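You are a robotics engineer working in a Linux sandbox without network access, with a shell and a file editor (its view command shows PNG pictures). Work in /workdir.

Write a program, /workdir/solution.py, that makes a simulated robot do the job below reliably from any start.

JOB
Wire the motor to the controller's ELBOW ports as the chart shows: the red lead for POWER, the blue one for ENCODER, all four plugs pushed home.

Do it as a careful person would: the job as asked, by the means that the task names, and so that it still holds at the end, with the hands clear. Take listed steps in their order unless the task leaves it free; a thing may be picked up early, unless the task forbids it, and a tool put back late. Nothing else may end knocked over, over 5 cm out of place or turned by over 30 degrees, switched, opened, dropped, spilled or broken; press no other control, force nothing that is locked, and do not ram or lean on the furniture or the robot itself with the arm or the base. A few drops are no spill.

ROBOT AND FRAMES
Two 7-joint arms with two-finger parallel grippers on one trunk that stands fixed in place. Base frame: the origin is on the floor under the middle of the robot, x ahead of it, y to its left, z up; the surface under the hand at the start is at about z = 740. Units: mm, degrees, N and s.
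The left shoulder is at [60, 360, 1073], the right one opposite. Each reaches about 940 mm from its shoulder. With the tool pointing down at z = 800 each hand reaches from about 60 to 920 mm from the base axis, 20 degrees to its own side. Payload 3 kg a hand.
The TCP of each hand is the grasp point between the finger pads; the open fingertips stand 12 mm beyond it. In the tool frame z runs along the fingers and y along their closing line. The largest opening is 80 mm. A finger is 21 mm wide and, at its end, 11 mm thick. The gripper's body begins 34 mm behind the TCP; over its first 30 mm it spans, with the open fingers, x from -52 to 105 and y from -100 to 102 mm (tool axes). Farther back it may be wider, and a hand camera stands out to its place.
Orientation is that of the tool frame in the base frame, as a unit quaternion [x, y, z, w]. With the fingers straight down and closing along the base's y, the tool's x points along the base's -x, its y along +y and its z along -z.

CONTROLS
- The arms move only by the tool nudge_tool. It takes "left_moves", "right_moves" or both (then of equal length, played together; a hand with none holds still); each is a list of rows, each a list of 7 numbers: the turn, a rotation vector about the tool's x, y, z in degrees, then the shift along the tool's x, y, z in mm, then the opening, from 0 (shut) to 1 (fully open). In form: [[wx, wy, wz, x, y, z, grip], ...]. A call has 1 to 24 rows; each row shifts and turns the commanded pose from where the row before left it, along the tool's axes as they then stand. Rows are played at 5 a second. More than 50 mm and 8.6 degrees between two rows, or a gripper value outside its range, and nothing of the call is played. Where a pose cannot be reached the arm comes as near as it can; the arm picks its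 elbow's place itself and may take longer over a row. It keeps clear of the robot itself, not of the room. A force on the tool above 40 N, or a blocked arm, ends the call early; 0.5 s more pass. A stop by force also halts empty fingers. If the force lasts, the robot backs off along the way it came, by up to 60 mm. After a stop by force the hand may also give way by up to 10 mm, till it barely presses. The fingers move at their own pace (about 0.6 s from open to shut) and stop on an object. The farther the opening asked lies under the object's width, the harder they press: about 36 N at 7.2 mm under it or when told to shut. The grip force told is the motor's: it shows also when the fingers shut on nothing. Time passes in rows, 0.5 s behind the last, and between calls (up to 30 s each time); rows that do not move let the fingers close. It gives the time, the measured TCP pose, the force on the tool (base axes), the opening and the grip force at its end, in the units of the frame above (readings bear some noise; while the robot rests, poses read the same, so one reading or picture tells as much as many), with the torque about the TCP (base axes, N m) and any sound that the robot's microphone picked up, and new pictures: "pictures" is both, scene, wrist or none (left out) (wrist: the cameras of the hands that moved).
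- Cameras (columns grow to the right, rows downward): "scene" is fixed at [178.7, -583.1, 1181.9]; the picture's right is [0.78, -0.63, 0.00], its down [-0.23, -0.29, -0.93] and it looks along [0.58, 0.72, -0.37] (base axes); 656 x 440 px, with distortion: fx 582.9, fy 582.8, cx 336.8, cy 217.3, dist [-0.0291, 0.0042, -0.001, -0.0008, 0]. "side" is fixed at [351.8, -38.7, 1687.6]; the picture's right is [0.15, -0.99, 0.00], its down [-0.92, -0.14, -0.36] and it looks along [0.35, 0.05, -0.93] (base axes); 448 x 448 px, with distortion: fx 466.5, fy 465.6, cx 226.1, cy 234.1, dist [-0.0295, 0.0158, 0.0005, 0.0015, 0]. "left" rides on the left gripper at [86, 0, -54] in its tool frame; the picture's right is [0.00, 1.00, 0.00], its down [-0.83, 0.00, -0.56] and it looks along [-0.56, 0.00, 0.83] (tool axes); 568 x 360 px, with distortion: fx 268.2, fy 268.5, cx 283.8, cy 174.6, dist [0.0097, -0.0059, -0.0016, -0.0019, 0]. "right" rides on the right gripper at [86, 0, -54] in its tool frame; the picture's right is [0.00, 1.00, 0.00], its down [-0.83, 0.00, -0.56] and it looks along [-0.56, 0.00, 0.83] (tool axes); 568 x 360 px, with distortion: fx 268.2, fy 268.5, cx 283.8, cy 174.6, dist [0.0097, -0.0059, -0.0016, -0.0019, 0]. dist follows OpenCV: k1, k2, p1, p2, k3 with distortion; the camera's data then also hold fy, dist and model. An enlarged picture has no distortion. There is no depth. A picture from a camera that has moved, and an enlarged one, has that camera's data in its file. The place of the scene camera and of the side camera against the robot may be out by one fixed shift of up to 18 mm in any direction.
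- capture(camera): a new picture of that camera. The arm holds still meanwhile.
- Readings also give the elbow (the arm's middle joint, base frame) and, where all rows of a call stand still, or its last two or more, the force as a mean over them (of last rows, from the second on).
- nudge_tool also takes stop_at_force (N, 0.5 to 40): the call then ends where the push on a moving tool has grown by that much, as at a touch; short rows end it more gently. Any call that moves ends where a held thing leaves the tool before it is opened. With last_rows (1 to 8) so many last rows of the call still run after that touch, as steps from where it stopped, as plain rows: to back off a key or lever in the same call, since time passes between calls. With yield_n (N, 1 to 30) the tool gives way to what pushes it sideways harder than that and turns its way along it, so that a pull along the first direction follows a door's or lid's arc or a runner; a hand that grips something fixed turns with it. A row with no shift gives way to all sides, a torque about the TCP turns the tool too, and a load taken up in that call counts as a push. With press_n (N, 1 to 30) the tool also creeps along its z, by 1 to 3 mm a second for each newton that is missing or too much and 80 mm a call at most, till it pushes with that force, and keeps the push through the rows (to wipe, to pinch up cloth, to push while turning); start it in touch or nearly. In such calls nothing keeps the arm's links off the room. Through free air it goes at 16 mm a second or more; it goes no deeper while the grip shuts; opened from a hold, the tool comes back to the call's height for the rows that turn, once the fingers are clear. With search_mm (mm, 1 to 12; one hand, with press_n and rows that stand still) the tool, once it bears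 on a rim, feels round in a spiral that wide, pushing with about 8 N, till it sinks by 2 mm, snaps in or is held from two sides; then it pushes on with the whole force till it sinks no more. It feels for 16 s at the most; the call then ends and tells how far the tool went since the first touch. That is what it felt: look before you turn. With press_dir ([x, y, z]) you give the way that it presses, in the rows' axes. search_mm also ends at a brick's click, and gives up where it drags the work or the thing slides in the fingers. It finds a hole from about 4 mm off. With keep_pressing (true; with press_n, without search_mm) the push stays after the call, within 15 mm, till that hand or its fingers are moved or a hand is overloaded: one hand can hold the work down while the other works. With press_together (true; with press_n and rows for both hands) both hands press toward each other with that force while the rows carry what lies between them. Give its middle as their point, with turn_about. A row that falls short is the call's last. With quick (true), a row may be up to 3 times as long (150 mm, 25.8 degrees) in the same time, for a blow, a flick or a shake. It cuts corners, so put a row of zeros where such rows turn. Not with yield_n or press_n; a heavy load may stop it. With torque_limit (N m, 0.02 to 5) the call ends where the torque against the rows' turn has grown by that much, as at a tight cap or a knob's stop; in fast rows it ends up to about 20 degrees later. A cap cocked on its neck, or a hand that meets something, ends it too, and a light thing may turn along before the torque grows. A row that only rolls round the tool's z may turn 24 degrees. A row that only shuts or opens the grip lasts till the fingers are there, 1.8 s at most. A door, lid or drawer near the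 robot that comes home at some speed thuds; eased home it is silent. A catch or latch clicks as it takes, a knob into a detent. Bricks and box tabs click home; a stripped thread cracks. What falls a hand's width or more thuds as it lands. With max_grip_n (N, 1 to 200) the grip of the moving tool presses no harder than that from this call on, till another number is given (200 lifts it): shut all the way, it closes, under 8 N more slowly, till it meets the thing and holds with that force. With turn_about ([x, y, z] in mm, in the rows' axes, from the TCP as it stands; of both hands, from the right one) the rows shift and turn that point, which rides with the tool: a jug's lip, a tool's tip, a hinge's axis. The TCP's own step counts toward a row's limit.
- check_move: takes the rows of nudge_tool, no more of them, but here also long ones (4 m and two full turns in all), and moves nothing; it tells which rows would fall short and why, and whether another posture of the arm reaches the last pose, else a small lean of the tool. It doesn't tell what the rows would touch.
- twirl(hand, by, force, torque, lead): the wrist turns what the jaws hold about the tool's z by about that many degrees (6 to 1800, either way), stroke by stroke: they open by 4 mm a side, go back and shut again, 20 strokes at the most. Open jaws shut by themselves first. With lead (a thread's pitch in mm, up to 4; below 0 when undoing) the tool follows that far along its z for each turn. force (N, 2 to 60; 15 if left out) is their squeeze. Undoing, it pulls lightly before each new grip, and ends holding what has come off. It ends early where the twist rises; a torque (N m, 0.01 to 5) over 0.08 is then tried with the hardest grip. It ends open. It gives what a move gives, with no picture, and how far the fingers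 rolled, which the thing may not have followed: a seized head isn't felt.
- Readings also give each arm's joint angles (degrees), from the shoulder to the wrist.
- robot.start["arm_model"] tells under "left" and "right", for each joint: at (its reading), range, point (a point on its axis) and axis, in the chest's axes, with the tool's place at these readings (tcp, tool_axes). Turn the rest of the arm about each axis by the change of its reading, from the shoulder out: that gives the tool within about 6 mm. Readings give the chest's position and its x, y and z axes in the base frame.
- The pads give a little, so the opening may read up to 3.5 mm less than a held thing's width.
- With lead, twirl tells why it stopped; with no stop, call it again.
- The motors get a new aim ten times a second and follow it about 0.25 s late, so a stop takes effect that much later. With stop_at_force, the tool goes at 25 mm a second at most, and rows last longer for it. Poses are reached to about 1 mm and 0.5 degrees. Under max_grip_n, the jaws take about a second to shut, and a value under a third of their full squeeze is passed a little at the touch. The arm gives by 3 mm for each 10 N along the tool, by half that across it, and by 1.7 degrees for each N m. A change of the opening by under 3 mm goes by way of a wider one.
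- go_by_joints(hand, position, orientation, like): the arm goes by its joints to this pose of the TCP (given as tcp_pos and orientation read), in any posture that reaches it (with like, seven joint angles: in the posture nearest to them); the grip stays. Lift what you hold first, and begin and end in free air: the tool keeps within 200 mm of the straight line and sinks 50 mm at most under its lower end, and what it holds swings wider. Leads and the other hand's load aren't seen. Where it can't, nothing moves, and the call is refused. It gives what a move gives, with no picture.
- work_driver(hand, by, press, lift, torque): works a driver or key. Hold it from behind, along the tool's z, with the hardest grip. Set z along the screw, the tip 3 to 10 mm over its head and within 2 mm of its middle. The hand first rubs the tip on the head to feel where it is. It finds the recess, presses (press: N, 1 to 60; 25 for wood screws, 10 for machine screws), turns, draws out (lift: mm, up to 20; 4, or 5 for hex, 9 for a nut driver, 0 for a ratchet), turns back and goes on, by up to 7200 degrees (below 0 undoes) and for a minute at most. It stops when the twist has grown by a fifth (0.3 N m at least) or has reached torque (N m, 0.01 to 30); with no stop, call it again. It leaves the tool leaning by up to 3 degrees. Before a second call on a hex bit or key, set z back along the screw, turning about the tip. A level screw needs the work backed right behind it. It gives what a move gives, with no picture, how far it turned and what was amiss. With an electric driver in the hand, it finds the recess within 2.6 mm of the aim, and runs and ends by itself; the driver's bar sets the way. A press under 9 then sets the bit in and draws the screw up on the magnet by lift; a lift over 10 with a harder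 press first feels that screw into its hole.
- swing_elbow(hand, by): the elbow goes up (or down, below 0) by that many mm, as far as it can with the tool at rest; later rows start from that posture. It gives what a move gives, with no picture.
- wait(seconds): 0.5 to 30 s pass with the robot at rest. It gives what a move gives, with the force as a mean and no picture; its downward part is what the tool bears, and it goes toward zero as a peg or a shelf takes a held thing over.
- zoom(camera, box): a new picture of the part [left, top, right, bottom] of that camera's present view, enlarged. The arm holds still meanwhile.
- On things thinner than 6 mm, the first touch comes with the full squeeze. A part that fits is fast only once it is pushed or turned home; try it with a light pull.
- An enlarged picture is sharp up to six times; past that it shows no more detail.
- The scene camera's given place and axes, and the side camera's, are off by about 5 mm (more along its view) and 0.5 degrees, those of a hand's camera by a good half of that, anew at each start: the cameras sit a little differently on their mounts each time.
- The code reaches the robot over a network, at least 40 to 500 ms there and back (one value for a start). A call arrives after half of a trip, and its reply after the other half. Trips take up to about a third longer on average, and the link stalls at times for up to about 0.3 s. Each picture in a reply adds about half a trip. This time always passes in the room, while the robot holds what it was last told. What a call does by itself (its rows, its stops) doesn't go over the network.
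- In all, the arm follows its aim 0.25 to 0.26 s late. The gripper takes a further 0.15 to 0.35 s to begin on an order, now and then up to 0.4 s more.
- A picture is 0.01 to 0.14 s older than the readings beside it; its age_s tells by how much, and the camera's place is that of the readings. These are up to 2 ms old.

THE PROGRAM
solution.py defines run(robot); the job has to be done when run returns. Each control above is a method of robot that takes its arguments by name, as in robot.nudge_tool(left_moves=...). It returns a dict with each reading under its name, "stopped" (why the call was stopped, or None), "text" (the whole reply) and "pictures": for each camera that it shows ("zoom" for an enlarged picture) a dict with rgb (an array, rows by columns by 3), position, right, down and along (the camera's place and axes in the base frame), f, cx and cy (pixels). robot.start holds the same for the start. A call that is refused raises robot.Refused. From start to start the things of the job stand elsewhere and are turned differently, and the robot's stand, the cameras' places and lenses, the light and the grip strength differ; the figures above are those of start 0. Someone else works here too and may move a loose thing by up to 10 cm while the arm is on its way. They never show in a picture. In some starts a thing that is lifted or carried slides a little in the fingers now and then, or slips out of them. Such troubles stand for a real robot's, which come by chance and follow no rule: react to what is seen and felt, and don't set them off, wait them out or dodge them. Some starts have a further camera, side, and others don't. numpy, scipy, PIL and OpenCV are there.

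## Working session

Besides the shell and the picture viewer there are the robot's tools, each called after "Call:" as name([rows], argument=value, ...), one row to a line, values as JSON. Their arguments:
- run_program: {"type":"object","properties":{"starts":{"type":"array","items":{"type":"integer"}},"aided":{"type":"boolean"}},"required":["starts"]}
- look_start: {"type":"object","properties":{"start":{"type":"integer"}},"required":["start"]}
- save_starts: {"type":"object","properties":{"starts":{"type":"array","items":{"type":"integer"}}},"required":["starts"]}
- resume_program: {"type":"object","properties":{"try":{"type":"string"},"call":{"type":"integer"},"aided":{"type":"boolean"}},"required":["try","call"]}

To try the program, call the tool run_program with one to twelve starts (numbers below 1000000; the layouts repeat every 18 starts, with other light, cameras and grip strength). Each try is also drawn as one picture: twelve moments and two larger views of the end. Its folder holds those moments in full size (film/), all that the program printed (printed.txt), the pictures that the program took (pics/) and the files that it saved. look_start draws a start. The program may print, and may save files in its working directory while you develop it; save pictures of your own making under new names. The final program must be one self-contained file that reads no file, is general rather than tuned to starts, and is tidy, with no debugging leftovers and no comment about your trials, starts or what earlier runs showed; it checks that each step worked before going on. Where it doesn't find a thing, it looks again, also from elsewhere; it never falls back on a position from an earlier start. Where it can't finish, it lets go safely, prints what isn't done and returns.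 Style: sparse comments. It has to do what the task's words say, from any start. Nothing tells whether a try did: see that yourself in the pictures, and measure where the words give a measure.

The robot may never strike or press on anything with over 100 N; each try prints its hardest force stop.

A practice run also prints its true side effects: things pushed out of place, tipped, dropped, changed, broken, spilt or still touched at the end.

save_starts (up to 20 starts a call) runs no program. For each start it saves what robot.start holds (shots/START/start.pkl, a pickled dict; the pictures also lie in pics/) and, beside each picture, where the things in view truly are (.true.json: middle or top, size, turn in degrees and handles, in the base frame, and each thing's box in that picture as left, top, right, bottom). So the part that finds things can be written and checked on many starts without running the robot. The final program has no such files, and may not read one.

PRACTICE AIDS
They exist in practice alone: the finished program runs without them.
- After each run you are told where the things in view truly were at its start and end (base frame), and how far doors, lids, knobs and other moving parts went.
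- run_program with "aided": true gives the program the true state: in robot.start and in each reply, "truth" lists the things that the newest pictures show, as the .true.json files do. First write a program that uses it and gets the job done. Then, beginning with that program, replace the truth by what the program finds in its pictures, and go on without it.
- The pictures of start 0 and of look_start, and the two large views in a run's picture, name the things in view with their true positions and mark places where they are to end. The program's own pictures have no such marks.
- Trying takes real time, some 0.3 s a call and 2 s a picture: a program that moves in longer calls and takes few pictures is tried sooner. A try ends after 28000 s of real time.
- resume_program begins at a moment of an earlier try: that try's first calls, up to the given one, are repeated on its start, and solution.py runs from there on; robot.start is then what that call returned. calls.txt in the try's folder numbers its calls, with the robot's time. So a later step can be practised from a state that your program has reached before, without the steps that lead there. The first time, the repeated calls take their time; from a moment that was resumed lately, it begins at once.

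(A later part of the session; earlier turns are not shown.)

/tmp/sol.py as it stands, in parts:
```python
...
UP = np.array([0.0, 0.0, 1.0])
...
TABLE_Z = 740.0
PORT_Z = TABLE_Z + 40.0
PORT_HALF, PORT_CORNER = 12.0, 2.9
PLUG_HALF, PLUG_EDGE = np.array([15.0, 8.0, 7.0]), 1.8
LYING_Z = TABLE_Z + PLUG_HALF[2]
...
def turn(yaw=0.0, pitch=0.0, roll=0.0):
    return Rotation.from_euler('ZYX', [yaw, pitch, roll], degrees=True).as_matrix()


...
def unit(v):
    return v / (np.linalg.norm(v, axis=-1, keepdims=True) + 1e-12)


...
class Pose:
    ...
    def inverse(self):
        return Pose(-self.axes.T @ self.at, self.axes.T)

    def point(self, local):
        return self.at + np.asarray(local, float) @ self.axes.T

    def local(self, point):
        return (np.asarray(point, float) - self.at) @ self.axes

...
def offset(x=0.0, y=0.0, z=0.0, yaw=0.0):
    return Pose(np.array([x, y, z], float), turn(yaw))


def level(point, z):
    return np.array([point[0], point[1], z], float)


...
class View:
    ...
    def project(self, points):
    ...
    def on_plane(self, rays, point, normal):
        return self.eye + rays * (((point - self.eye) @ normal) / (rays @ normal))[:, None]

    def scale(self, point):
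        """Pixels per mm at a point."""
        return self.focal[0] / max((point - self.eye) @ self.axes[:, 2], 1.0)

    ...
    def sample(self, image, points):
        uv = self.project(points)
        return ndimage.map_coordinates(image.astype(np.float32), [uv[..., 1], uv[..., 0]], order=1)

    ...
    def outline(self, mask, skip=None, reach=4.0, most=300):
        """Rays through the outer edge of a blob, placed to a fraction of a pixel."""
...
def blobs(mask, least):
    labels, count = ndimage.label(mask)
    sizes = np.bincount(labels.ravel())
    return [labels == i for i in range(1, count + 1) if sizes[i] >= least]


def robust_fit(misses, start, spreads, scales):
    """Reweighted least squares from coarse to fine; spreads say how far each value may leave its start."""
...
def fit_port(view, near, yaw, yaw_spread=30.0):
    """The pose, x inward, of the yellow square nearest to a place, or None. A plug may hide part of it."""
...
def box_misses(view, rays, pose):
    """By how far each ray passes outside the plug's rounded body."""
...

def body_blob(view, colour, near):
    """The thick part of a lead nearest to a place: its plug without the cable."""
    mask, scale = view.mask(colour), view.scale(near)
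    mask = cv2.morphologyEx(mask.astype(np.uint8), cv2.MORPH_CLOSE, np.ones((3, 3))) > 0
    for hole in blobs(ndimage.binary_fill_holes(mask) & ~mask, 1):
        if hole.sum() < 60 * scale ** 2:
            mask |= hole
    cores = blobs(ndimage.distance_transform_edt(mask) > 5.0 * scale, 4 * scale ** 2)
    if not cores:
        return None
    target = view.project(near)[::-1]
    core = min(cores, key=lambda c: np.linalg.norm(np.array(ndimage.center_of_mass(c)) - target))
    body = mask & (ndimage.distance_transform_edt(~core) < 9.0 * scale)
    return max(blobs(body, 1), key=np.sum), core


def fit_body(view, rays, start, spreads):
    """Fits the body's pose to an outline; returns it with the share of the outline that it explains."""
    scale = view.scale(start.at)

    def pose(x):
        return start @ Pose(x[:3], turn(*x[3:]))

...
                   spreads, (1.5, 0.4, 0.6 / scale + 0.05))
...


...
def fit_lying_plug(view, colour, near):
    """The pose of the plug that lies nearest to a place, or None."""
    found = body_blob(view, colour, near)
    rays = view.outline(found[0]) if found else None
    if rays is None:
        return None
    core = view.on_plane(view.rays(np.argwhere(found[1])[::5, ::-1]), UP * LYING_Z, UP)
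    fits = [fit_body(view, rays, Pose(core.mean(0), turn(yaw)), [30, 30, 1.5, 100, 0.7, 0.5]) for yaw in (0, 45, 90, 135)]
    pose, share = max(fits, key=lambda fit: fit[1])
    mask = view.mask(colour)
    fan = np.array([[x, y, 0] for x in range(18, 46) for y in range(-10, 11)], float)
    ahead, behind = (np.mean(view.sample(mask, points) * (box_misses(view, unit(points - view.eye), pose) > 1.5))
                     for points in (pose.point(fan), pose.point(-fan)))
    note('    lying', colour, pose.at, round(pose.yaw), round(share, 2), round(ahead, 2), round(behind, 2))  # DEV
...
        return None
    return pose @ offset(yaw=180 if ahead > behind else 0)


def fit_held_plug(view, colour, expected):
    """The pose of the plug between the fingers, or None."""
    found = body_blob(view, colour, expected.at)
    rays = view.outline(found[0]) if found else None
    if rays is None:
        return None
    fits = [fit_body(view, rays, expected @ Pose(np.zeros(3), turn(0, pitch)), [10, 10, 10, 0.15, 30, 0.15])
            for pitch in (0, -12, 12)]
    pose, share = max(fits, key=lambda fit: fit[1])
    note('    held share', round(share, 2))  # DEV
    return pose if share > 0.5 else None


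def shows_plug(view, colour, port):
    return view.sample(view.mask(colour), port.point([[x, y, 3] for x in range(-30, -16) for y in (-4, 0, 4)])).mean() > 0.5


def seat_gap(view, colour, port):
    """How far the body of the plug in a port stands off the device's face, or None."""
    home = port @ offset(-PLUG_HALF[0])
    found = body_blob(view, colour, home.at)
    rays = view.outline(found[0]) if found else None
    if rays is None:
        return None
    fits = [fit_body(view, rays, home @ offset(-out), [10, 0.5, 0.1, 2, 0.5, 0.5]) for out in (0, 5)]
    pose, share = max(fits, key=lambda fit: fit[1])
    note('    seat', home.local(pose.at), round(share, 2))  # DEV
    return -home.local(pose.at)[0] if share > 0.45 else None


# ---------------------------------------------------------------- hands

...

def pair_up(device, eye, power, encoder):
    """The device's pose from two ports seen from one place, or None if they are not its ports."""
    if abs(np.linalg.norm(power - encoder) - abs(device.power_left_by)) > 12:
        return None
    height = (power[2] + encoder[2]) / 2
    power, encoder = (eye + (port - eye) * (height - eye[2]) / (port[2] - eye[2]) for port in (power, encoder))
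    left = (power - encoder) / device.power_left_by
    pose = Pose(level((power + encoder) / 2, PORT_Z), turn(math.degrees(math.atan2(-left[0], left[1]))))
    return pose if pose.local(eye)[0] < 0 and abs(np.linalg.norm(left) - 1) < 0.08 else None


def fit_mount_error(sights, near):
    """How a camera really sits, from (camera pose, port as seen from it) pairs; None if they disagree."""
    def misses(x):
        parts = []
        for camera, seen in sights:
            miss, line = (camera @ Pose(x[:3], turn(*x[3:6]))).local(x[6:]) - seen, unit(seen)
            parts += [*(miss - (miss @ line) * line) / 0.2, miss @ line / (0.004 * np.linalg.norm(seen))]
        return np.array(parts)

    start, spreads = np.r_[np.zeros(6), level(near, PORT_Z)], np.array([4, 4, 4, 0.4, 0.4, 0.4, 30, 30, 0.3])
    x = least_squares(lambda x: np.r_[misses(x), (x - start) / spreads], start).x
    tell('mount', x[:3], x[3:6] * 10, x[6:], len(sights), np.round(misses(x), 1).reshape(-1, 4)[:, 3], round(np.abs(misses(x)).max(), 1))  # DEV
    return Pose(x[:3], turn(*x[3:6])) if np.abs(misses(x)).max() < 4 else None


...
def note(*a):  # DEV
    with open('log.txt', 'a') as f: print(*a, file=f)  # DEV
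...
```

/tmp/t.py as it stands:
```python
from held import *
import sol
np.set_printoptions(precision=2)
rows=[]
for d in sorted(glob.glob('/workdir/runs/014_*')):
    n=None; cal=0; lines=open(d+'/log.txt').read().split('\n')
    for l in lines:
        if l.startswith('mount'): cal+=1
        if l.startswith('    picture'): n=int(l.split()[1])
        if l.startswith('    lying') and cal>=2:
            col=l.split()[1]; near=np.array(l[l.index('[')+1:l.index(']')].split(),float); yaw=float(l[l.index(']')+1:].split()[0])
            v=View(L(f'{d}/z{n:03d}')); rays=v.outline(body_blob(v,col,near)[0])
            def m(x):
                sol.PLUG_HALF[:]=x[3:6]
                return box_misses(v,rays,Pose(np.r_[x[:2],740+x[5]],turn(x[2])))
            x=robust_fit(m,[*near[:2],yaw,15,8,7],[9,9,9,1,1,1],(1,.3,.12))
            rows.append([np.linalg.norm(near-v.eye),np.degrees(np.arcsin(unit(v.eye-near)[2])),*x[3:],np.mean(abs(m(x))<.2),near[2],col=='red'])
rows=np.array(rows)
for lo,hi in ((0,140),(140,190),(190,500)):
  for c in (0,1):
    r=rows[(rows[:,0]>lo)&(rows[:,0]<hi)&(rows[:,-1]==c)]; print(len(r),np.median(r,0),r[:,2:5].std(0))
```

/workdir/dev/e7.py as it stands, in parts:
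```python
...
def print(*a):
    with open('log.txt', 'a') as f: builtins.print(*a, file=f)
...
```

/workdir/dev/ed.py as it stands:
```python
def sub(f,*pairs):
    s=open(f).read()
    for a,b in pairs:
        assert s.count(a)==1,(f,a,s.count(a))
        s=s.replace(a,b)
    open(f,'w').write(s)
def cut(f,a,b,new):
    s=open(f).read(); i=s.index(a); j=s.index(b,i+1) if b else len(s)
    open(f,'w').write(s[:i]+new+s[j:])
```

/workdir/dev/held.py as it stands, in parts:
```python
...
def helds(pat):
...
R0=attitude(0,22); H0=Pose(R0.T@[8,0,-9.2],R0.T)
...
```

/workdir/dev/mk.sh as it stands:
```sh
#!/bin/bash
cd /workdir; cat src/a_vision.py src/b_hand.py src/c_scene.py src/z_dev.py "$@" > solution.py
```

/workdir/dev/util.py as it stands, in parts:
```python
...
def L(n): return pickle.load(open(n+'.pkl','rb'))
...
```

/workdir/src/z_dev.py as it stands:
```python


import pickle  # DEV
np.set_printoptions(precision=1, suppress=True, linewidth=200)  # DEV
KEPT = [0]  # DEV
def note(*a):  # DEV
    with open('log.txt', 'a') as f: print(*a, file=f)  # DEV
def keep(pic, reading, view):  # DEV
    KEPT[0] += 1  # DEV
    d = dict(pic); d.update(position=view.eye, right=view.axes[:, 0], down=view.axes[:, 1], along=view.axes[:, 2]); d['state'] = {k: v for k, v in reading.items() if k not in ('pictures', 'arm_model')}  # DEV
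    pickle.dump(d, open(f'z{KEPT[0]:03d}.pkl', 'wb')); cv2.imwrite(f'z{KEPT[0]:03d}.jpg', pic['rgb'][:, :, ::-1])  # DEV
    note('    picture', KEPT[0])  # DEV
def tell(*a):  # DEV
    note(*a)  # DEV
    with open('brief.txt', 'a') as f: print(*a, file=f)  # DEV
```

```bash
cd /workdir && sed -i 's/740+x\[5\]/747.25/' /tmp/t.py && ./py /tmp/t.py; sed -i 's/747.25/747.0/' /tmp/t.py && ./py /tmp/t.py; grep -h "push\|gap\|lying" runs/014_start3/brief.txt | sed 's/([^)]*)//g' | cut -c1-220; grep -h "slid\|touch\|^controller" runs/014_start3/brief.txt
```

```text
6 [122.59  24.37  15.5    7.6    7.08   0.69 745.7    0.  ] [0.41 0.11 0.35]
4 [121.87  25.45  15.4    7.72   6.92   0.79 745.8    1.  ] [0.23 0.03 0.21]
6 [151.54  43.61  14.4    7.56   9.31   0.74 744.6    0.  ] [0.06 0.03 0.25]
4 [150.56  44.15  14.33   7.6    9.58   0.73 744.95   1.  ] [0.11 0.03 0.2 ]
13 [325.95  39.13  14.65   7.68   7.27   0.78 744.4    0.  ] [0.17 0.05 0.09]
22 [337.38  38.74  14.61   7.62   7.31   0.74 742.8    1.  ] [0.09 0.09 0.57]
6 [122.59  24.37  15.58   7.64   7.12   0.69 745.7    0.  ] [0.41 0.11 0.35]
4 [121.87  25.45  15.47   7.76   6.96   0.78 745.8    1.  ] [0.23 0.03 0.21]
6 [151.54  43.61  14.43   7.58   9.33   0.74 744.6    0.  ] [0.06 0.03 0.25]
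4 [150.56  44.15  14.36   7.62   9.6    0.72 744.95   1.  ] [0.11 0.03 0.2 ]
13 [325.95  39.13  14.67   7.69   7.28   0.78 744.4    0.  ] [0.17 0.05 0.09]
22 [337.38  38.74  14.63   7.62   7.31   0.74 742.8    1.  ] [0.09 0.09 0.57]
  lying [ 7.9  0.  -8.9]
  push -4.6/-0 -3.2/-0 -1.9/1 -0.7/0 0.7/0 1.7/1 2.6/0 3.6/3 4.4/3 5.8/3 6.5/3 7.9/6 8.0/8 8.7/9 9.0/11 10.9/10 12.4/7 13.1/10 13.5/12 13.6/15 13.6/17 14.2/21 14.6/22
gap the motor's ENCODER port 0.66 [0.4 0.2 1. ]
  lying [ 7.7  0.  -8.8]
  push -4.0/0 -2.9/-0 -1.3/0 -0.7/0 0.9/-0 2.0/-0 2.8/0 4.0/1 5.0/3 5.5/3 6.8/3 7.5/4 8.4/5 9.3/6 9.6/8 10.0/9 10.2/10 12.4/8 13.5/9 14.7/10
gap the controller's ENCODER port 0.22 [ 2.1 -1.4  0.9]
  lying [ 7.8  0.  -9.3]
  push -4.3/-0 -2.8/0 -1.0/-0 0.3/-0 1.5/-1 2.4/1 3.0/1 3.4/3 4.0/3 5.4/5 5.8/8 7.2/12 8.7/8 9.0/9 10.2/9 11.2/10 11.2/14 12.4/15
gap the controller's POWER port 0.56 [2.3 3.3 1. ]
  lying [ 7.8  0.  -9.3]
  push -4.2/1 -2.8/1 -1.5/0 0.1/-0 1.5/0 1.8/2 2.2/6 2.3/6 3.3/6 5.4/6 5.8/8 5.9/8 6.6/10 6.9/11 9.3/9 10.0/10 10.8/11 10.8/13 10.9/18 11.0/21 11.0/24
gap the motor's POWER port 1.4 [ 1.7 -0.7  1. ]
controller [804.4 143.6 780. ] 1.1 False False
controller [803.4 143.  780. ] 0.5 False False
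touch 8.171940945568474
slid 83.4 of 90.0 [ -0.4 -11.4  -3.2]
slid 87.4 of 90.0 [ -1.6 -15.9  -3. ]
slid 89.5 of 90.0 [  1.4 -18.1  -7.4]
controller [805.3 232.3 780. ] -1.7 False False
controller [804.8 232.2 780. ] -1.7 False False
controller [805.2 232.1 780. ] -1.6 False True
controller [804.2 233.6 780. ] -1.9 True True
controller [804.1 233.1 780. ] -1.8 True True
touch 7.723019976137313
slid 71.7 of -81.52021375154172 [-0.8 15.5 -4.8]
slid 80.2 of -81.52021375154172 [ 0.5 17.6 -2.6]
controller [803.8 153.6 780. ] -0.2 True True
```

```bash
cd /workdir && cat > /tmp/e.py <<'EOF'
from ed import *
V='src/a_vision.py'
sub(V,("np.array([15.0, 8.0, 7.0]), 1.8","np.array([14.8, 7.7, 7.2]), 1.8"),
("""    def scale(self, point):""","""    def at_height(self, pose, z):
        \"\"\"A pose slid along the line of sight to a known height.\"\"\"
        return Pose(self.on_plane(unit(pose.at - self.eye)[None], UP * z, UP)[0], pose.axes)

    def scale(self, point):"""))
cut(V,"def body_blob","def fit_body",'''def body_outline(view, mask, near):
    """Rays round the thick part of a lead nearest to a place, its plug, and the ray through its middle."""
    scale = view.scale(near)
    mask = cv2.morphologyEx(mask.astype(np.uint8), cv2.MORPH_CLOSE, np.ones((3, 3))) > 0
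    for hole in blobs(ndimage.binary_fill_holes(mask) & ~mask, 1):
        if hole.sum() < 60 * scale ** 2:
            mask |= hole
    cores = blobs(ndimage.distance_transform_edt(mask) > 5.0 * scale, 4 * scale ** 2)
    if not cores:
        return None, None
    middles = [np.argwhere(core).mean(0)[::-1] for core in cores]
    best = int(np.argmin([np.linalg.norm(middle - view.project(near)) for middle in middles]))
    body = mask & (ndimage.distance_transform_edt(~cores[best]) < 9.0 * scale)
    return view.outline(max(blobs(body, 1), key=np.sum)), view.rays(middles[best])


''')
sub(V,("""    found = body_blob(view, colour, near)
    rays = view.outline(found[0]) if found else None
    if rays is None:
        return None
    core = view.on_plane(view.rays(np.argwhere(found[1])[::5, ::-1]), UP * LYING_Z, UP)
    fits = [fit_body(view, rays, Pose(core.mean(0), turn(yaw)), [30, 30, 1.5, 100, 0.7, 0.5]) for yaw in (0, 45, 90, 135)]
    pose, share = max(fits, key=lambda fit: fit[1])
    mask = view.mask(colour)
""","""    mask = view.mask(colour)
    rays, middle = body_outline(view, mask, near)
    if rays is None:
        return None
    start = view.on_plane(middle, UP * LYING_Z, UP)[0]
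    fits = [fit_body(view, rays, Pose(start, turn(yaw)), [30, 30, 1.5, 100, 0.7, 0.5]) for yaw in (0, 45, 90, 135)]
    pose, share = max(fits, key=lambda fit: fit[1])
"""),
("    return pose @ offset(yaw=180 if ahead > behind else 0)","    return view.at_height(Pose(pose.at, turn(pose.yaw + (180 if ahead > behind else 0))), LYING_Z)"))
cut(V,"def fit_held_plug","def shows_plug",'''def fit_held_plug(view, colour, expected, pads):
    """The pose of the plug between the fingers, or None. Its top shines at this angle and keeps only a tint."""
    grey = np.array([np.median(view.sample(view.rgb[..., i], pads)) for i in range(3)])
    r, g, b = np.moveaxis(np.log((view.rgb + 6) / (grey + 6)), 2, 0)
    tint = b - np.maximum(r, g) if colour == 'blue' else r - g - np.maximum(g - b, 0) / 2
    lane = np.zeros(tint.shape, np.uint8)
    corners = expected.point(list(itertools.product((-15, 22), (-7, 7), (4, 13))))
    cv2.fillConvexPoly(lane, cv2.convexHull(view.project(corners).astype(np.int32)), 1)
    top = ndimage.binary_opening((tint > 0.1) & (lane > 0), iterations=4)
    rays, _ = body_outline(view, view.mask(colour) | top, expected.at)
    if rays is None:
        return None
    fits = [fit_body(view, rays, expected @ Pose(np.zeros(3), turn(0, pitch)), [10, 10, 10, 0.15, 30, 0.15])
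            for pitch in (0, -12)]
    pose, share = max(fits, key=lambda fit: fit[1])
    note('    held share', round(share, 2))  # DEV
    return pose if share > 0.5 else None


def trace_cable(view, colour, plug):
    """Poses along the cable behind a lying plug, x toward the plug."""
    mask, poses = view.mask(colour), [Pose(level(plug.point([-26, 0, 0]), TABLE_Z + 4), plug.axes)]
    probe, bends = [[-x, 0, 0] for x in range(3, 13)], np.arange(-45, 46, 3)
    for _ in range(28):
        cover = np.array([view.sample(mask, (poses[-1] @ offset(yaw=bend)).point(probe)).mean() for bend in bends])
        if cover.max() < 0.45:
            break
        best = np.mean(bends[cover > 0.95 * cover.max()])
        poses.append(poses[-1] @ offset(yaw=best) @ offset(-7))
    return poses[1:]


''')
cut(V,"def seat_gap",None,'''def seat_gap(view, colour, port):
    """How far the body of the plug in a port stands off the device's face, or None."""
    rays, _ = body_outline(view, view.mask(colour), port.point([-PLUG_HALF[0], 0, 0]))
    if rays is None:
        return None

    def misses(x):
        return box_misses(view, rays, port @ Pose(x[1] * port.axes[2, [0, 2, 1]], turn(*x[2:])) @ offset(-PLUG_HALF[0] - x[0]))

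    fits = [robust_fit(misses, [out, 0, 0, 0], [10, 0.5, 2, 1], (1.5, 0.4, 0.15)) for out in (0, 5)]
    x = max(fits, key=lambda x: np.mean(np.abs(misses(x)) < 0.3))
    note('    seat', x, round(np.mean(np.abs(misses(x)) < 0.3), 2))  # DEV
    return x[0] if np.mean(np.abs(misses(x)) < 0.3) > 0.45 else None
''')
sub(V,("port @ Pose(x[1] * port.axes[2, [0, 2, 1]], turn(*x[2:]))","port @ Pose(np.array([0, x[1], 0]), turn(*x[2:]))"))
C='src/c_scene.py'
cut(C,"def pair_up","def fit_mount_error",'''def pair_up(device, view, power, encoder):
    """The device's pose from two ports seen from one place, or None if they are not its ports."""
    power, encoder = (view.at_height(port, PORT_Z).at for port in (power, encoder))
    left = (power - encoder) / device.power_left_by
    pose = Pose((power + encoder) / 2, turn(math.degrees(math.atan2(-left[0], left[1]))))
    return pose if pose.local(view.eye)[0] < 0 and abs(np.linalg.norm(left) - 1) < 0.1 else None


''')
EOF
./py /tmp/e.py; dev/mk.sh; cp solution.py /tmp/sol.py; cat > /tmp/t.py <<'EOF'
from held import *
import sol; sol.note=lambda *a:print(*a[1:],end=' ')
for name,col,v,T in helds('014_*'):
    r=fit_held_plug(v,col,T@H0,T.point([[9,s*y,z] for s in (-1,1) for y in (11,12,13) for z in range(-4,7,2)]))
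    q=Pose(np.zeros(3),R0)@T.inverse()@r
    print(name,col,q.at,round(q.pitch,1),q.point([25,0,0])[2].round(1))
for d in sorted(glob.glob('/workdir/runs/014_*')):
    for l in open(d+'/log.txt'):
        if l.startswith('    picture'): n=int(l.split()[1])
        if l.startswith('motor '): my=float(l.split(']')[1].split()[0])
        if l.startswith('controller '): cy=float(l.split(']')[1].split()[0])
        if l.startswith('gap'):
            p=L(f'{d}/z{n:03d}'); v=View(p); near=v.on_plane(v.rays([284,200]),UP*780,UP)[0]; y=my if 'motor' in l else cy
            s=v.at_height(fit_port(v,near,y,.3),780)
            print(l[:40],seat_gap(v,'red' if 'POWER' in l else 'blue',s))
EOF
./py /tmp/t.py
```

```text
0.69 /014_start1 31 blue [ 2.1 -0.2 -7.9] 0.2 -8.0
0.44 Traceback (most recent call last):
  File "/tmp/t.py", line 5, in <module>
    q=Pose(np.zeros(3),R0)@T.inverse()@r
      ~~~~~~~~~~~~~~~~~~~~~~~~~~~~~~~~^~
  File "/tmp/sol.py", line 50, in __matmul__
    return Pose(self.at + self.axes @ other.at, self.axes @ other.axes)
                                      ^^^^^^^^
AttributeError: 'NoneType' object has no attribute 'at'
```

```bash
cd /workdir && cat > dev/th.py <<'EOF'
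from held import *
import sol; sol.note=lambda *a:0
last={}
ob=sol.body_outline; fb=sol.fit_body
def bo(v,m,n):
    r=ob(v,m,n); last['r']=r[0]; last['f']=[]; return r
def f2(*a):
    r=fb(*a); last['f'].append(r); return r
sol.body_outline=bo; sol.fit_body=f2
ims=[]
for name,col,v,T in helds(sys.argv[1]):
    r=fit_held_plug(v,col,T@H0,T.point([[9,s*y,z] for s in (-1,1) for y in (11,12,13) for z in range(-4,7,2)]))
    p,sh=max(last['f'],key=lambda f:f[1])
    q=Pose(np.zeros(3),R0)@T.inverse()@p
    print(name,col,q.at,round(q.pitch,1),q.point([25,0,0])[2].round(1),round(sh,2))
    im=np.clip(v.rgb[...,::-1]*1.3,0,255).astype('u1').copy()
    for (x,y),m in zip(v.project(v.eye+100*last['r']),box_misses(v,last['r'],p)): cv2.circle(im,(round(x),round(y)),1,(0,255,0) if abs(m)<.25 else (0,255,255) if m>0 else (255,0,255),-1)
    u,w=v.project(p.at).astype(int); im=cv2.copyMakeBorder(im,120,120,0,0,0)
    ims.append(im[w:w+240,u-100:u+100][::-1])
while len(ims)%8: ims.append(ims[0]*0)
cv2.imwrite('/workdir/v/m.png',np.vstack([np.hstack(ims[k:k+8]) for k in range(0,len(ims),8)]))
EOF
./py dev/th.py '014_*'
```

```text
/014_start1 31 blue [ 2.1 -0.2 -7.9] 0.2 -8.0 0.69
/014_start1 33 blue [ 1.5 -0.6 -8.8] 4.2 -10.7 0.44
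/014_start1 44 blue [ 2.3 -0.1 -8.8] -1.1 -8.3 0.58
/014_start1 46 blue [ 2.1 -0.3 -7.7] 0.6 -8.0 0.68
/014_start1 56 red [ 3.7 -0.3 -8.5] 0.4 -8.7 0.63
/014_start1 58 red [ 3.4 -0.3 -8.6] 0.3 -8.8 0.69
/014_start1 68 red [ 1.6 -0.  -9.3] -1.1 -8.9 0.55
/014_start1 70 red [ 2.2 -0.4 -9.5] 1.2 -10.0 0.67
/014_start3 43 blue [ 2.5 -0.2 -8. ] -0.9 -7.6 0.66
/014_start3 45 blue [ 2.8  0.2 -7.9] 0.5 -8.2 0.72
/014_start3 58 blue [ 3.2  0.1 -8.2] 0.2 -8.3 0.69
/014_start3 61 blue [ 3.5 -0.1 -8.2] 0.2 -8.3 0.72
/014_start3 74 red [ 2.7 -0.5 -8.7] -1.4 -8.1 0.57
/014_start3 76 red [ 3.4 -0.7 -8.8] 0.9 -9.2 0.71
/014_start3 92 red [ 2.6  0.3 -7.9] -0.2 -7.8 0.7
/014_start3 94 red [ 2.6  0.  -8.3] -4.4 -6.4 0.69
/014_start9 45 blue [ 2.5 -0.3 -8.2] -0.3 -8.1 0.71
/014_start9 47 blue [ 1.9 -0.1 -8.2] 0.6 -8.5 0.69
/014_start9 60 blue [ 2.5  0.4 -7.6] 1.4 -8.2 0.63
/014_start9 62 blue [ 2.2 -0.  -7.7] 0.5 -7.9 0.71
/014_start9 64 blue [ 2.4 -0.  -7.7] 0.6 -7.9 0.76
/014_start9 66 blue [ 2.5 -0.2 -7.7] 0.6 -7.9 0.7
/014_start9 68 blue [ 2.2  0.3 -8.1] 0.6 -8.3 0.7
```

View /workdir/v/m.png

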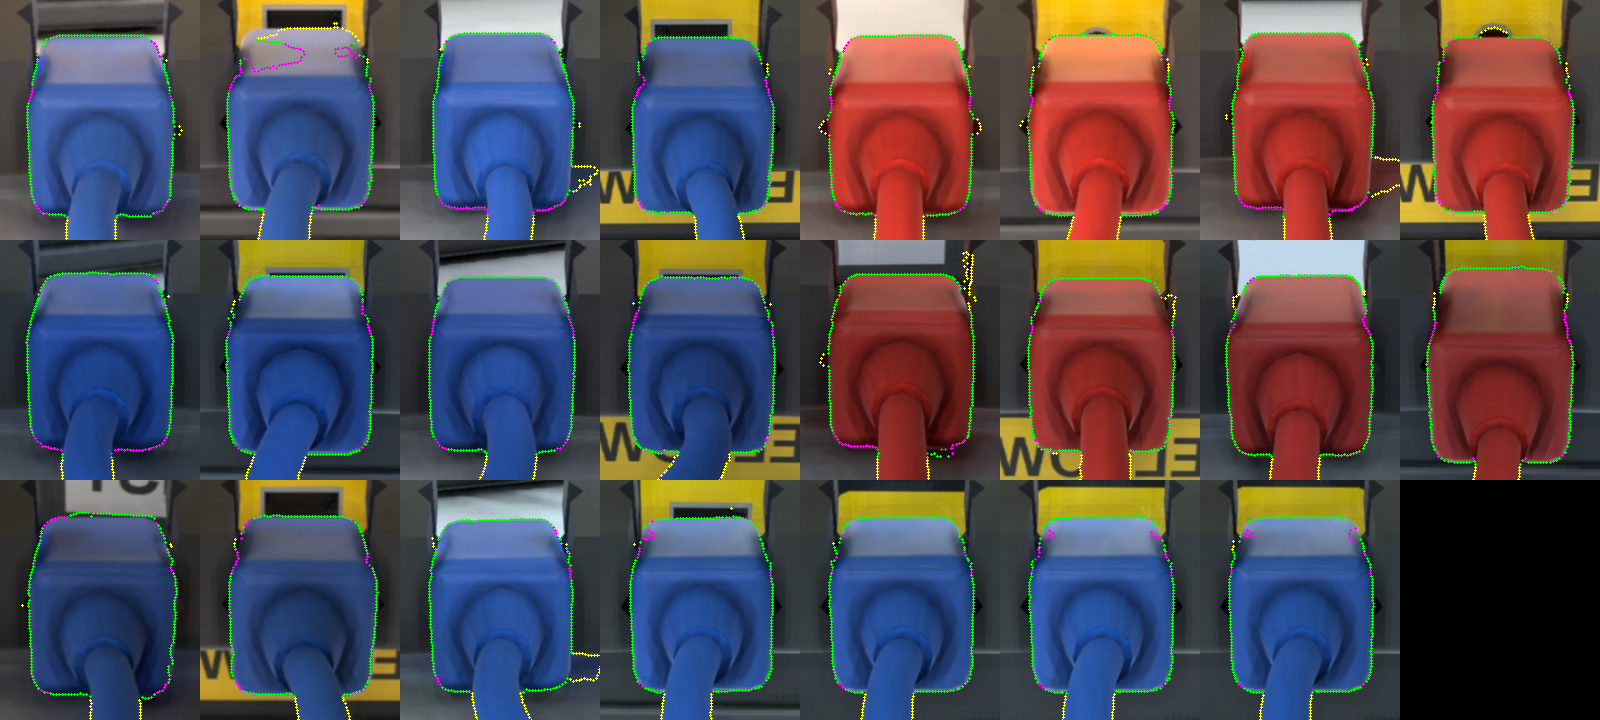

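```bash
cd /workdir && cat dev/mk.sh && wc -l src/*.py && cat src/a_vision.py
```

```text
#!/bin/bash
cd /workdir; cat src/a_vision.py src/b_hand.py src/c_scene.py src/z_dev.py "$@" > solution.py
  347 src/a_vision.py
  109 src/b_hand.py
   84 src/c_scene.py
  373 src/d_job.py
   15 src/z_dev.py
  928 total
"""Wires the elbow motor to the controller: blue lead for ENCODER, red lead for POWER.

The hand cameras find the yellow ELBOW ports and the plugs by fitting their outlines. Each plug
is picked from above, measured in the fingers, lined up with its port and pushed home.
"""
import itertools
import math
from dataclasses import dataclass

import cv2
import numpy as np
from scipy import ndimage
from scipy.optimize import least_squares
from scipy.spatial.transform import Rotation

UP = np.array([0.0, 0.0, 1.0])

# Sizes in mm. A plug's frame has x toward its tip and z up.
TABLE_Z = 740.0
PORT_Z = TABLE_Z + 40.0
PORT_HALF, PORT_CORNER = 12.0, 2.9
PLUG_HALF, PLUG_EDGE = np.array([14.8, 7.7, 7.2]), 1.8
LYING_Z = TABLE_Z + PLUG_HALF[2]
TIP_LENGTH = {'red': 9.0, 'blue': 12.0}
FULL_OPENING = 80.0


def turn(yaw=0.0, pitch=0.0, roll=0.0):
    return Rotation.from_euler('ZYX', [yaw, pitch, roll], degrees=True).as_matrix()


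def wrap(angle):
    return (angle + 180.0) % 360.0 - 180.0


def angle_between(a, b):
    return math.degrees(Rotation.from_matrix(a.T @ b).magnitude())


def unit(v):
    return v / (np.linalg.norm(v, axis=-1, keepdims=True) + 1e-12)


@dataclass
class Pose:
    at: np.ndarray
    axes: np.ndarray

    def __matmul__(self, other):
        return Pose(self.at + self.axes @ other.at, self.axes @ other.axes)

    def inverse(self):
        return Pose(-self.axes.T @ self.at, self.axes.T)

    def point(self, local):
        return self.at + np.asarray(local, float) @ self.axes.T

    def local(self, point):
        return (np.asarray(point, float) - self.at) @ self.axes

    def shifted(self, by):
        return Pose(self.at + by, self.axes)

    @property
    def yaw(self):
        return math.degrees(math.atan2(self.axes[1, 0], self.axes[0, 0]))

    @property
    def pitch(self):
        return -math.degrees(math.asin(np.clip(self.axes[2, 0], -1, 1)))


def offset(x=0.0, y=0.0, z=0.0, yaw=0.0):
    return Pose(np.array([x, y, z], float), turn(yaw))


def level(point, z):
    return np.array([point[0], point[1], z], float)


# ---------------------------------------------------------------- pictures

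class View:
    def __init__(self, picture):
        self.rgb = cv2.GaussianBlur(picture['rgb'].astype(np.float32), (0, 0), 0.6)
        self.height, self.width = self.rgb.shape[:2]
        self.eye = np.array(picture['position'], float)
        self.axes = np.stack([unit(np.array(picture[k], float)) for k in ('right', 'down', 'along')], 1)
        self.focal = np.array([picture['f'], picture.get('fy', picture['f'])], float)
        self.centre = np.array([picture['cx'], picture['cy']], float)
        dist = picture.get('dist')
        self.dist = np.zeros(5) if dist is None else np.array(dist, float)

    def project(self, points):
        local = (np.asarray(points, float) - self.eye) @ self.axes
        x, y = (np.clip(local[..., i] / np.maximum(local[..., 2], 1.0), -3, 3) for i in (0, 1))
        k1, k2, p1, p2 = self.dist[:4]
        r2 = np.minimum(x * x + y * y, 3.0)
        gain = 1 + k1 * r2 + k2 * r2 * r2
        bent = np.stack([x * gain + 2 * p1 * x * y + p2 * (r2 + 2 * x * x),
                         y * gain + 2 * p2 * x * y + p1 * (r2 + 2 * y * y)], -1)
        return bent * self.focal + self.centre

    def rays(self, pixels):
        flat = (np.asarray(pixels, float).reshape(-1, 1, 2) - self.centre) / self.focal
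        flat = cv2.undistortPoints(flat, np.eye(3), self.dist)[:, 0]
        return unit(np.c_[flat, np.ones(len(flat))] @ self.axes.T)

    def on_plane(self, rays, point, normal):
        return self.eye + rays * (((point - self.eye) @ normal) / (rays @ normal))[:, None]

    def at_height(self, pose, z):
        """A pose slid along the line of sight to a known height."""
        return Pose(self.on_plane(unit(pose.at - self.eye)[None], UP * z, UP)[0], pose.axes)

    def scale(self, point):
        """Pixels per mm at a point."""
        return self.focal[0] / max((point - self.eye) @ self.axes[:, 2], 1.0)

    def shows(self, points, margin=0.0):
        uv = self.project(points)
        return np.all((uv >= margin) & (uv <= np.array([self.width, self.height]) - 1 - margin), axis=-1)

    def sample(self, image, points):
        uv = self.project(points)
        return ndimage.map_coordinates(image.astype(np.float32), [uv[..., 1], uv[..., 0]], order=1)

    def mask(self, colour):
        r, g, b = np.moveaxis(self.rgb, 2, 0)
        if colour == 'red':
            return (r - np.maximum(g, b) > 0.3 * r + 6) & (g - b < 0.25 * r)
        if colour == 'blue':
            return (b - r > 0.3 * b + 8) & (b - g > 0.16 * b + 4)
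        return (np.minimum(r, g) - b > 0.3 * r + 8) & (g > 0.62 * r) & (g < 1.15 * r)

    def outline(self, mask, skip=None, reach=4.0, most=300):
        """Rays through the outer edge of a blob, placed to a fraction of a pixel."""
        contours, _ = cv2.findContours(mask.astype(np.uint8), cv2.RETR_EXTERNAL, cv2.CHAIN_APPROX_NONE)
        points = max(contours, key=len)[:, 0].astype(float)
        tangent = unit(ndimage.gaussian_filter1d(points, 2.5, axis=0, order=1, mode='wrap'))
        normal = np.stack([-tangent[:, 1], tangent[:, 0]], 1)
        inside = np.all((points > reach) & (points < np.array([self.width, self.height]) - 1 - reach), axis=1)
        if skip is not None:
            inside &= ~skip[points[:, 1].astype(int), points[:, 0].astype(int)]
        stride = 1 + inside.sum() // most
        points, normal = points[inside][::stride], normal[inside][::stride]
        if len(points) < 12:
            return None
        steps = np.linspace(-reach, reach, 33)
        uv = (points[:, None] + steps[None, :, None] * normal[:, None]).astype(np.float32)
        profile = cv2.remap(self.rgb, uv[..., 0], uv[..., 1], cv2.INTER_LINEAR)
        near, far = profile[:, :3].mean(1, keepdims=True), profile[:, -3:].mean(1, keepdims=True)
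        share = ((profile - far) * (near - far)).sum(2) / (((near - far) ** 2).sum(2) + 1e-6)
        edge = -reach + (steps[1] - steps[0]) * (np.clip(share, 0, 1).sum(1) - 0.5)
        return self.rays(points + edge[:, None] * normal)


def blobs(mask, least):
    labels, count = ndimage.label(mask)
    sizes = np.bincount(labels.ravel())
    return [labels == i for i in range(1, count + 1) if sizes[i] >= least]


def robust_fit(misses, start, spreads, scales):
    """Reweighted least squares from coarse to fine; spreads say how far each value may leave its start."""
    start = np.array(start, float)
    x, prior = start.copy(), 1.0 / np.array(spreads, float) ** 2
    for scale in scales:
        for _ in range(12):
            e = misses(x)
            jacobian = np.stack([(misses(x + d) - e) / 1e-3 for d in np.eye(len(x)) * 1e-3], 1)
            weighted = jacobian.T / (scale ** 2 + e ** 2)
            step = np.linalg.solve(weighted @ jacobian + np.diag(prior + 1e-2), -weighted @ e - prior * (x - start))
            x += step * min(1.0, 10.0 / (np.abs(step).max() + 1e-9))
            if np.abs(step).max() < 0.03 * scale:
                break
    return x


# ---------------------------------------------------------------- ports

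def square_misses(view, rays, pose):
    local = pose.local(view.on_plane(rays, pose.at, pose.axes[:, 0]))[:, 1:]
    d = np.abs(local) - PORT_HALF + PORT_CORNER
    return np.linalg.norm(np.maximum(d, 0), axis=1) + np.minimum(d.max(1), 0) - PORT_CORNER, local


def yellow_spots(view):
    """Rough places of the yellow patches that have a port's size."""
    level = view.rgb[..., :2].sum(2) * view.mask('yellow')
    spots = []
    for blob in blobs(level > 0.68 * ndimage.maximum_filter(level, 7), 20):
        rays = view.rays(np.argwhere(blob)[:, ::-1])
        if rays[:, 2].max() > -0.1:
            continue
        at = view.on_plane(unit(rays.mean(0))[None], UP * PORT_Z, UP)[0]
        ahead = unit((at - view.eye) * [1, 1, 0])
        patch = view.on_plane(rays, at, ahead) - at
        if 7 < np.ptp(patch @ np.cross(UP, ahead)) < 34 and 14 < np.ptp(patch[:, 2]) < 40:
            spots.append(at)
    return spots


def fit_port(view, near, yaw, yaw_spread=30.0):
    """The pose, x inward, of the yellow square nearest to a place, or None. A plug may hide part of it."""
    scale, target = view.scale(near), view.project(near)
    leads = cv2.dilate((view.mask('red') | view.mask('blue')).astype(np.uint8), np.ones((9, 9))) > 0
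    patches = [(np.argwhere(blob)[:, ::-1], blob) for blob in blobs(view.mask('yellow'), 70 * scale ** 2)]
    patches = [((pixels.min(0) + pixels.max(0)) / 2, blob) for pixels, blob in patches]
    for middle, blob in sorted(patches, key=lambda patch: np.linalg.norm(patch[0] - target))[:3]:
        rays = view.outline(blob, skip=leads)
        if rays is None:
            continue
        start = view.eye + view.rays(middle)[0] * np.linalg.norm(near - view.eye)
        x = robust_fit(lambda x: square_misses(view, rays, Pose(x[:3], turn(*x[3:])))[0], [*start, yaw, 0, 0],
                       [30, 30, 30, yaw_spread, 0.15, 0.15], (3.0, 0.6, 0.6 / scale + 0.05))
        misses, local = square_misses(view, rays, Pose(x[:3], turn(*x[3:])))
        good = np.abs(misses) < 0.15 + 0.7 / scale
        sectors = np.unique(np.arctan2(local[good, 0], local[good, 1]) // (math.pi / 12))
        if good.mean() > 0.6 and len(sectors) >= 14 and abs(x[2] - PORT_Z) < 14:
            return Pose(x[:3], turn(x[3]))
    return None


def label_colour(view, port):
    """The colour of the label over a port: red says POWER, blue says ENCODER."""
    patch = port.point([[0, y, z] for y in range(-12, 13, 2) for z in range(14, 33, 2)])
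    shares = {colour: view.sample(view.mask(colour), patch).mean() for colour in TIP_LENGTH}
    colour = max(shares, key=shares.get)
    return colour if shares[colour] > 0.1 else None


# ---------------------------------------------------------------- plugs

def box_misses(view, rays, pose):
    """By how far each ray passes outside the plug's rounded body."""
    rays, eye = rays @ pose.axes, pose.local(view.eye)
    u = unit(np.cross(rays, [0.31, 0.91, 0.27]))
    fan = np.linspace(0, math.pi, 14, endpoint=False)[None, :, None]
    normals = np.concatenate([unit(np.cross(rays[:, None], np.eye(3)[None])),
                              np.cos(fan) * u[:, None] + np.sin(fan) * np.cross(rays, u)[:, None]], 1)
    return (np.abs(normals @ eye) - np.abs(normals) @ (PLUG_HALF - PLUG_EDGE)).max(1) - PLUG_EDGE


def body_outline(view, mask, near):
    """Rays round the thick part of a lead nearest to a place, its plug, and the ray through its middle."""
    scale = view.scale(near)
    mask = cv2.morphologyEx(mask.astype(np.uint8), cv2.MORPH_CLOSE, np.ones((3, 3))) > 0
    for hole in blobs(ndimage.binary_fill_holes(mask) & ~mask, 1):
        if hole.sum() < 60 * scale ** 2:
            mask |= hole
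    cores = blobs(ndimage.distance_transform_edt(mask) > 5.0 * scale, 4 * scale ** 2)
    if not cores:
        return None, None
    middles = [np.argwhere(core).mean(0)[::-1] for core in cores]
    best = int(np.argmin([np.linalg.norm(middle - view.project(near)) for middle in middles]))
    body = mask & (ndimage.distance_transform_edt(~cores[best]) < 9.0 * scale)
    return view.outline(max(blobs(body, 1), key=np.sum)), view.rays(middles[best])


def fit_body(view, rays, start, spreads):
    """Fits the body's pose to an outline; returns it with the share of the outline that it explains."""
    scale = view.scale(start.at)

    def pose(x):
        return start @ Pose(x[:3], turn(*x[3:]))

    x = robust_fit(lambda x: box_misses(view, rays, pose(x)), np.zeros(6),
                   spreads, (1.5, 0.4, 0.6 / scale + 0.05))
    return pose(x), float(np.mean(np.abs(box_misses(view, rays, pose(x))) < 0.15 + 0.7 / scale))


def plug_spots(view, colour):
    """Rough places on the table where a lead's colour shows in a patch thicker than its cable."""
    cell = 1.5
    table = np.stack(np.meshgrid(np.arange(380, 1050, cell), np.arange(-540, 540, cell), LYING_Z, indexing='ij'), -1)[:, :, 0]
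    thickness = cell * ndimage.distance_transform_edt(view.sample(view.mask(colour), table) > 0.5)
    return [table[core].mean(0) for core in blobs(thickness > 6, 8) if core.sum() * cell ** 2 < 1500]


def fit_lying_plug(view, colour, near):
    """The pose of the plug that lies nearest to a place, or None."""
    mask = view.mask(colour)
    rays, middle = body_outline(view, mask, near)
    if rays is None:
        return None
    start = view.on_plane(middle, UP * LYING_Z, UP)[0]
    fits = [fit_body(view, rays, Pose(start, turn(yaw)), [30, 30, 1.5, 100, 0.7, 0.5]) for yaw in (0, 45, 90, 135)]
    pose, share = max(fits, key=lambda fit: fit[1])
    fan = np.array([[x, y, 0] for x in range(18, 46) for y in range(-10, 11)], float)
    ahead, behind = (np.mean(view.sample(mask, points) * (box_misses(view, unit(points - view.eye), pose) > 1.5))
                     for points in (pose.point(fan), pose.point(-fan)))
    note('    lying', colour, pose.at, round(pose.yaw), round(share, 2), round(ahead, 2), round(behind, 2))  # DEV
    if share < 0.5 or abs(pose.at[2] - LYING_Z) > 12 or max(ahead, behind) < 0.04:
        return None
    return view.at_height(Pose(pose.at, turn(pose.yaw + (180 if ahead > behind else 0))), LYING_Z)


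def fit_held_plug(view, colour, expected, pads):
    """The pose of the plug between the fingers, or None. Its top shines at this angle and keeps only a tint."""
    grey = np.array([np.median(view.sample(view.rgb[..., i], pads)) for i in range(3)])
    r, g, b = np.moveaxis(np.log((view.rgb + 6) / (grey + 6)), 2, 0)
    tint = b - np.maximum(r, g) if colour == 'blue' else r - g - np.maximum(g - b, 0) / 2
    lane = np.zeros(tint.shape, np.uint8)
    corners = expected.point(list(itertools.product((-15, 22), (-7, 7), (4, 13))))
    cv2.fillConvexPoly(lane, cv2.convexHull(view.project(corners).astype(np.int32)), 1)
    top = ndimage.binary_opening((tint > 0.1) & (lane > 0), iterations=4)
    rays, _ = body_outline(view, view.mask(colour) | top, expected.at)
    if rays is None:
        return None
    fits = [fit_body(view, rays, expected @ Pose(np.zeros(3), turn(0, pitch)), [10, 10, 10, 0.15, 30, 0.15])
            for pitch in (0, -12)]
    pose, share = max(fits, key=lambda fit: fit[1])
    note('    held share', round(share, 2))  # DEV
    return pose if share > 0.5 else None


def trace_cable(view, colour, plug):
    """Poses along the cable behind a lying plug, x toward the plug."""
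    mask, poses = view.mask(colour), [Pose(level(plug.point([-26, 0, 0]), TABLE_Z + 4), plug.axes)]
    probe, bends = [[-x, 0, 0] for x in range(3, 13)], np.arange(-45, 46, 3)
    for _ in range(28):
        cover = np.array([view.sample(mask, (poses[-1] @ offset(yaw=bend)).point(probe)).mean() for bend in bends])
        if cover.max() < 0.45:
            break
        best = np.mean(bends[cover > 0.95 * cover.max()])
        poses.append(poses[-1] @ offset(yaw=best) @ offset(-7))
    return poses[1:]


def shows_plug(view, colour, port):
    return view.sample(view.mask(colour), port.point([[x, y, 3] for x in range(-30, -16) for y in (-4, 0, 4)])).mean() > 0.5


def seat_gap(view, colour, port):
    """How far the body of the plug in a port stands off the device's face, or None."""
    rays, _ = body_outline(view, view.mask(colour), port.point([-PLUG_HALF[0], 0, 0]))
    if rays is None:
        return None

    def misses(x):
        return box_misses(view, rays, port @ Pose(np.array([0, x[1], 0]), turn(*x[2:])) @ offset(-PLUG_HALF[0] - x[0]))

    fits = [robust_fit(misses, [out, 0, 0, 0], [10, 0.5, 2, 1], (1.5, 0.4, 0.15)) for out in (0, 5)]
    x = max(fits, key=lambda x: np.mean(np.abs(misses(x)) < 0.3))
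    note('    seat', x, round(np.mean(np.abs(misses(x)) < 0.3), 2))  # DEV
    return x[0] if np.mean(np.abs(misses(x)) < 0.3) > 0.45 else None
```

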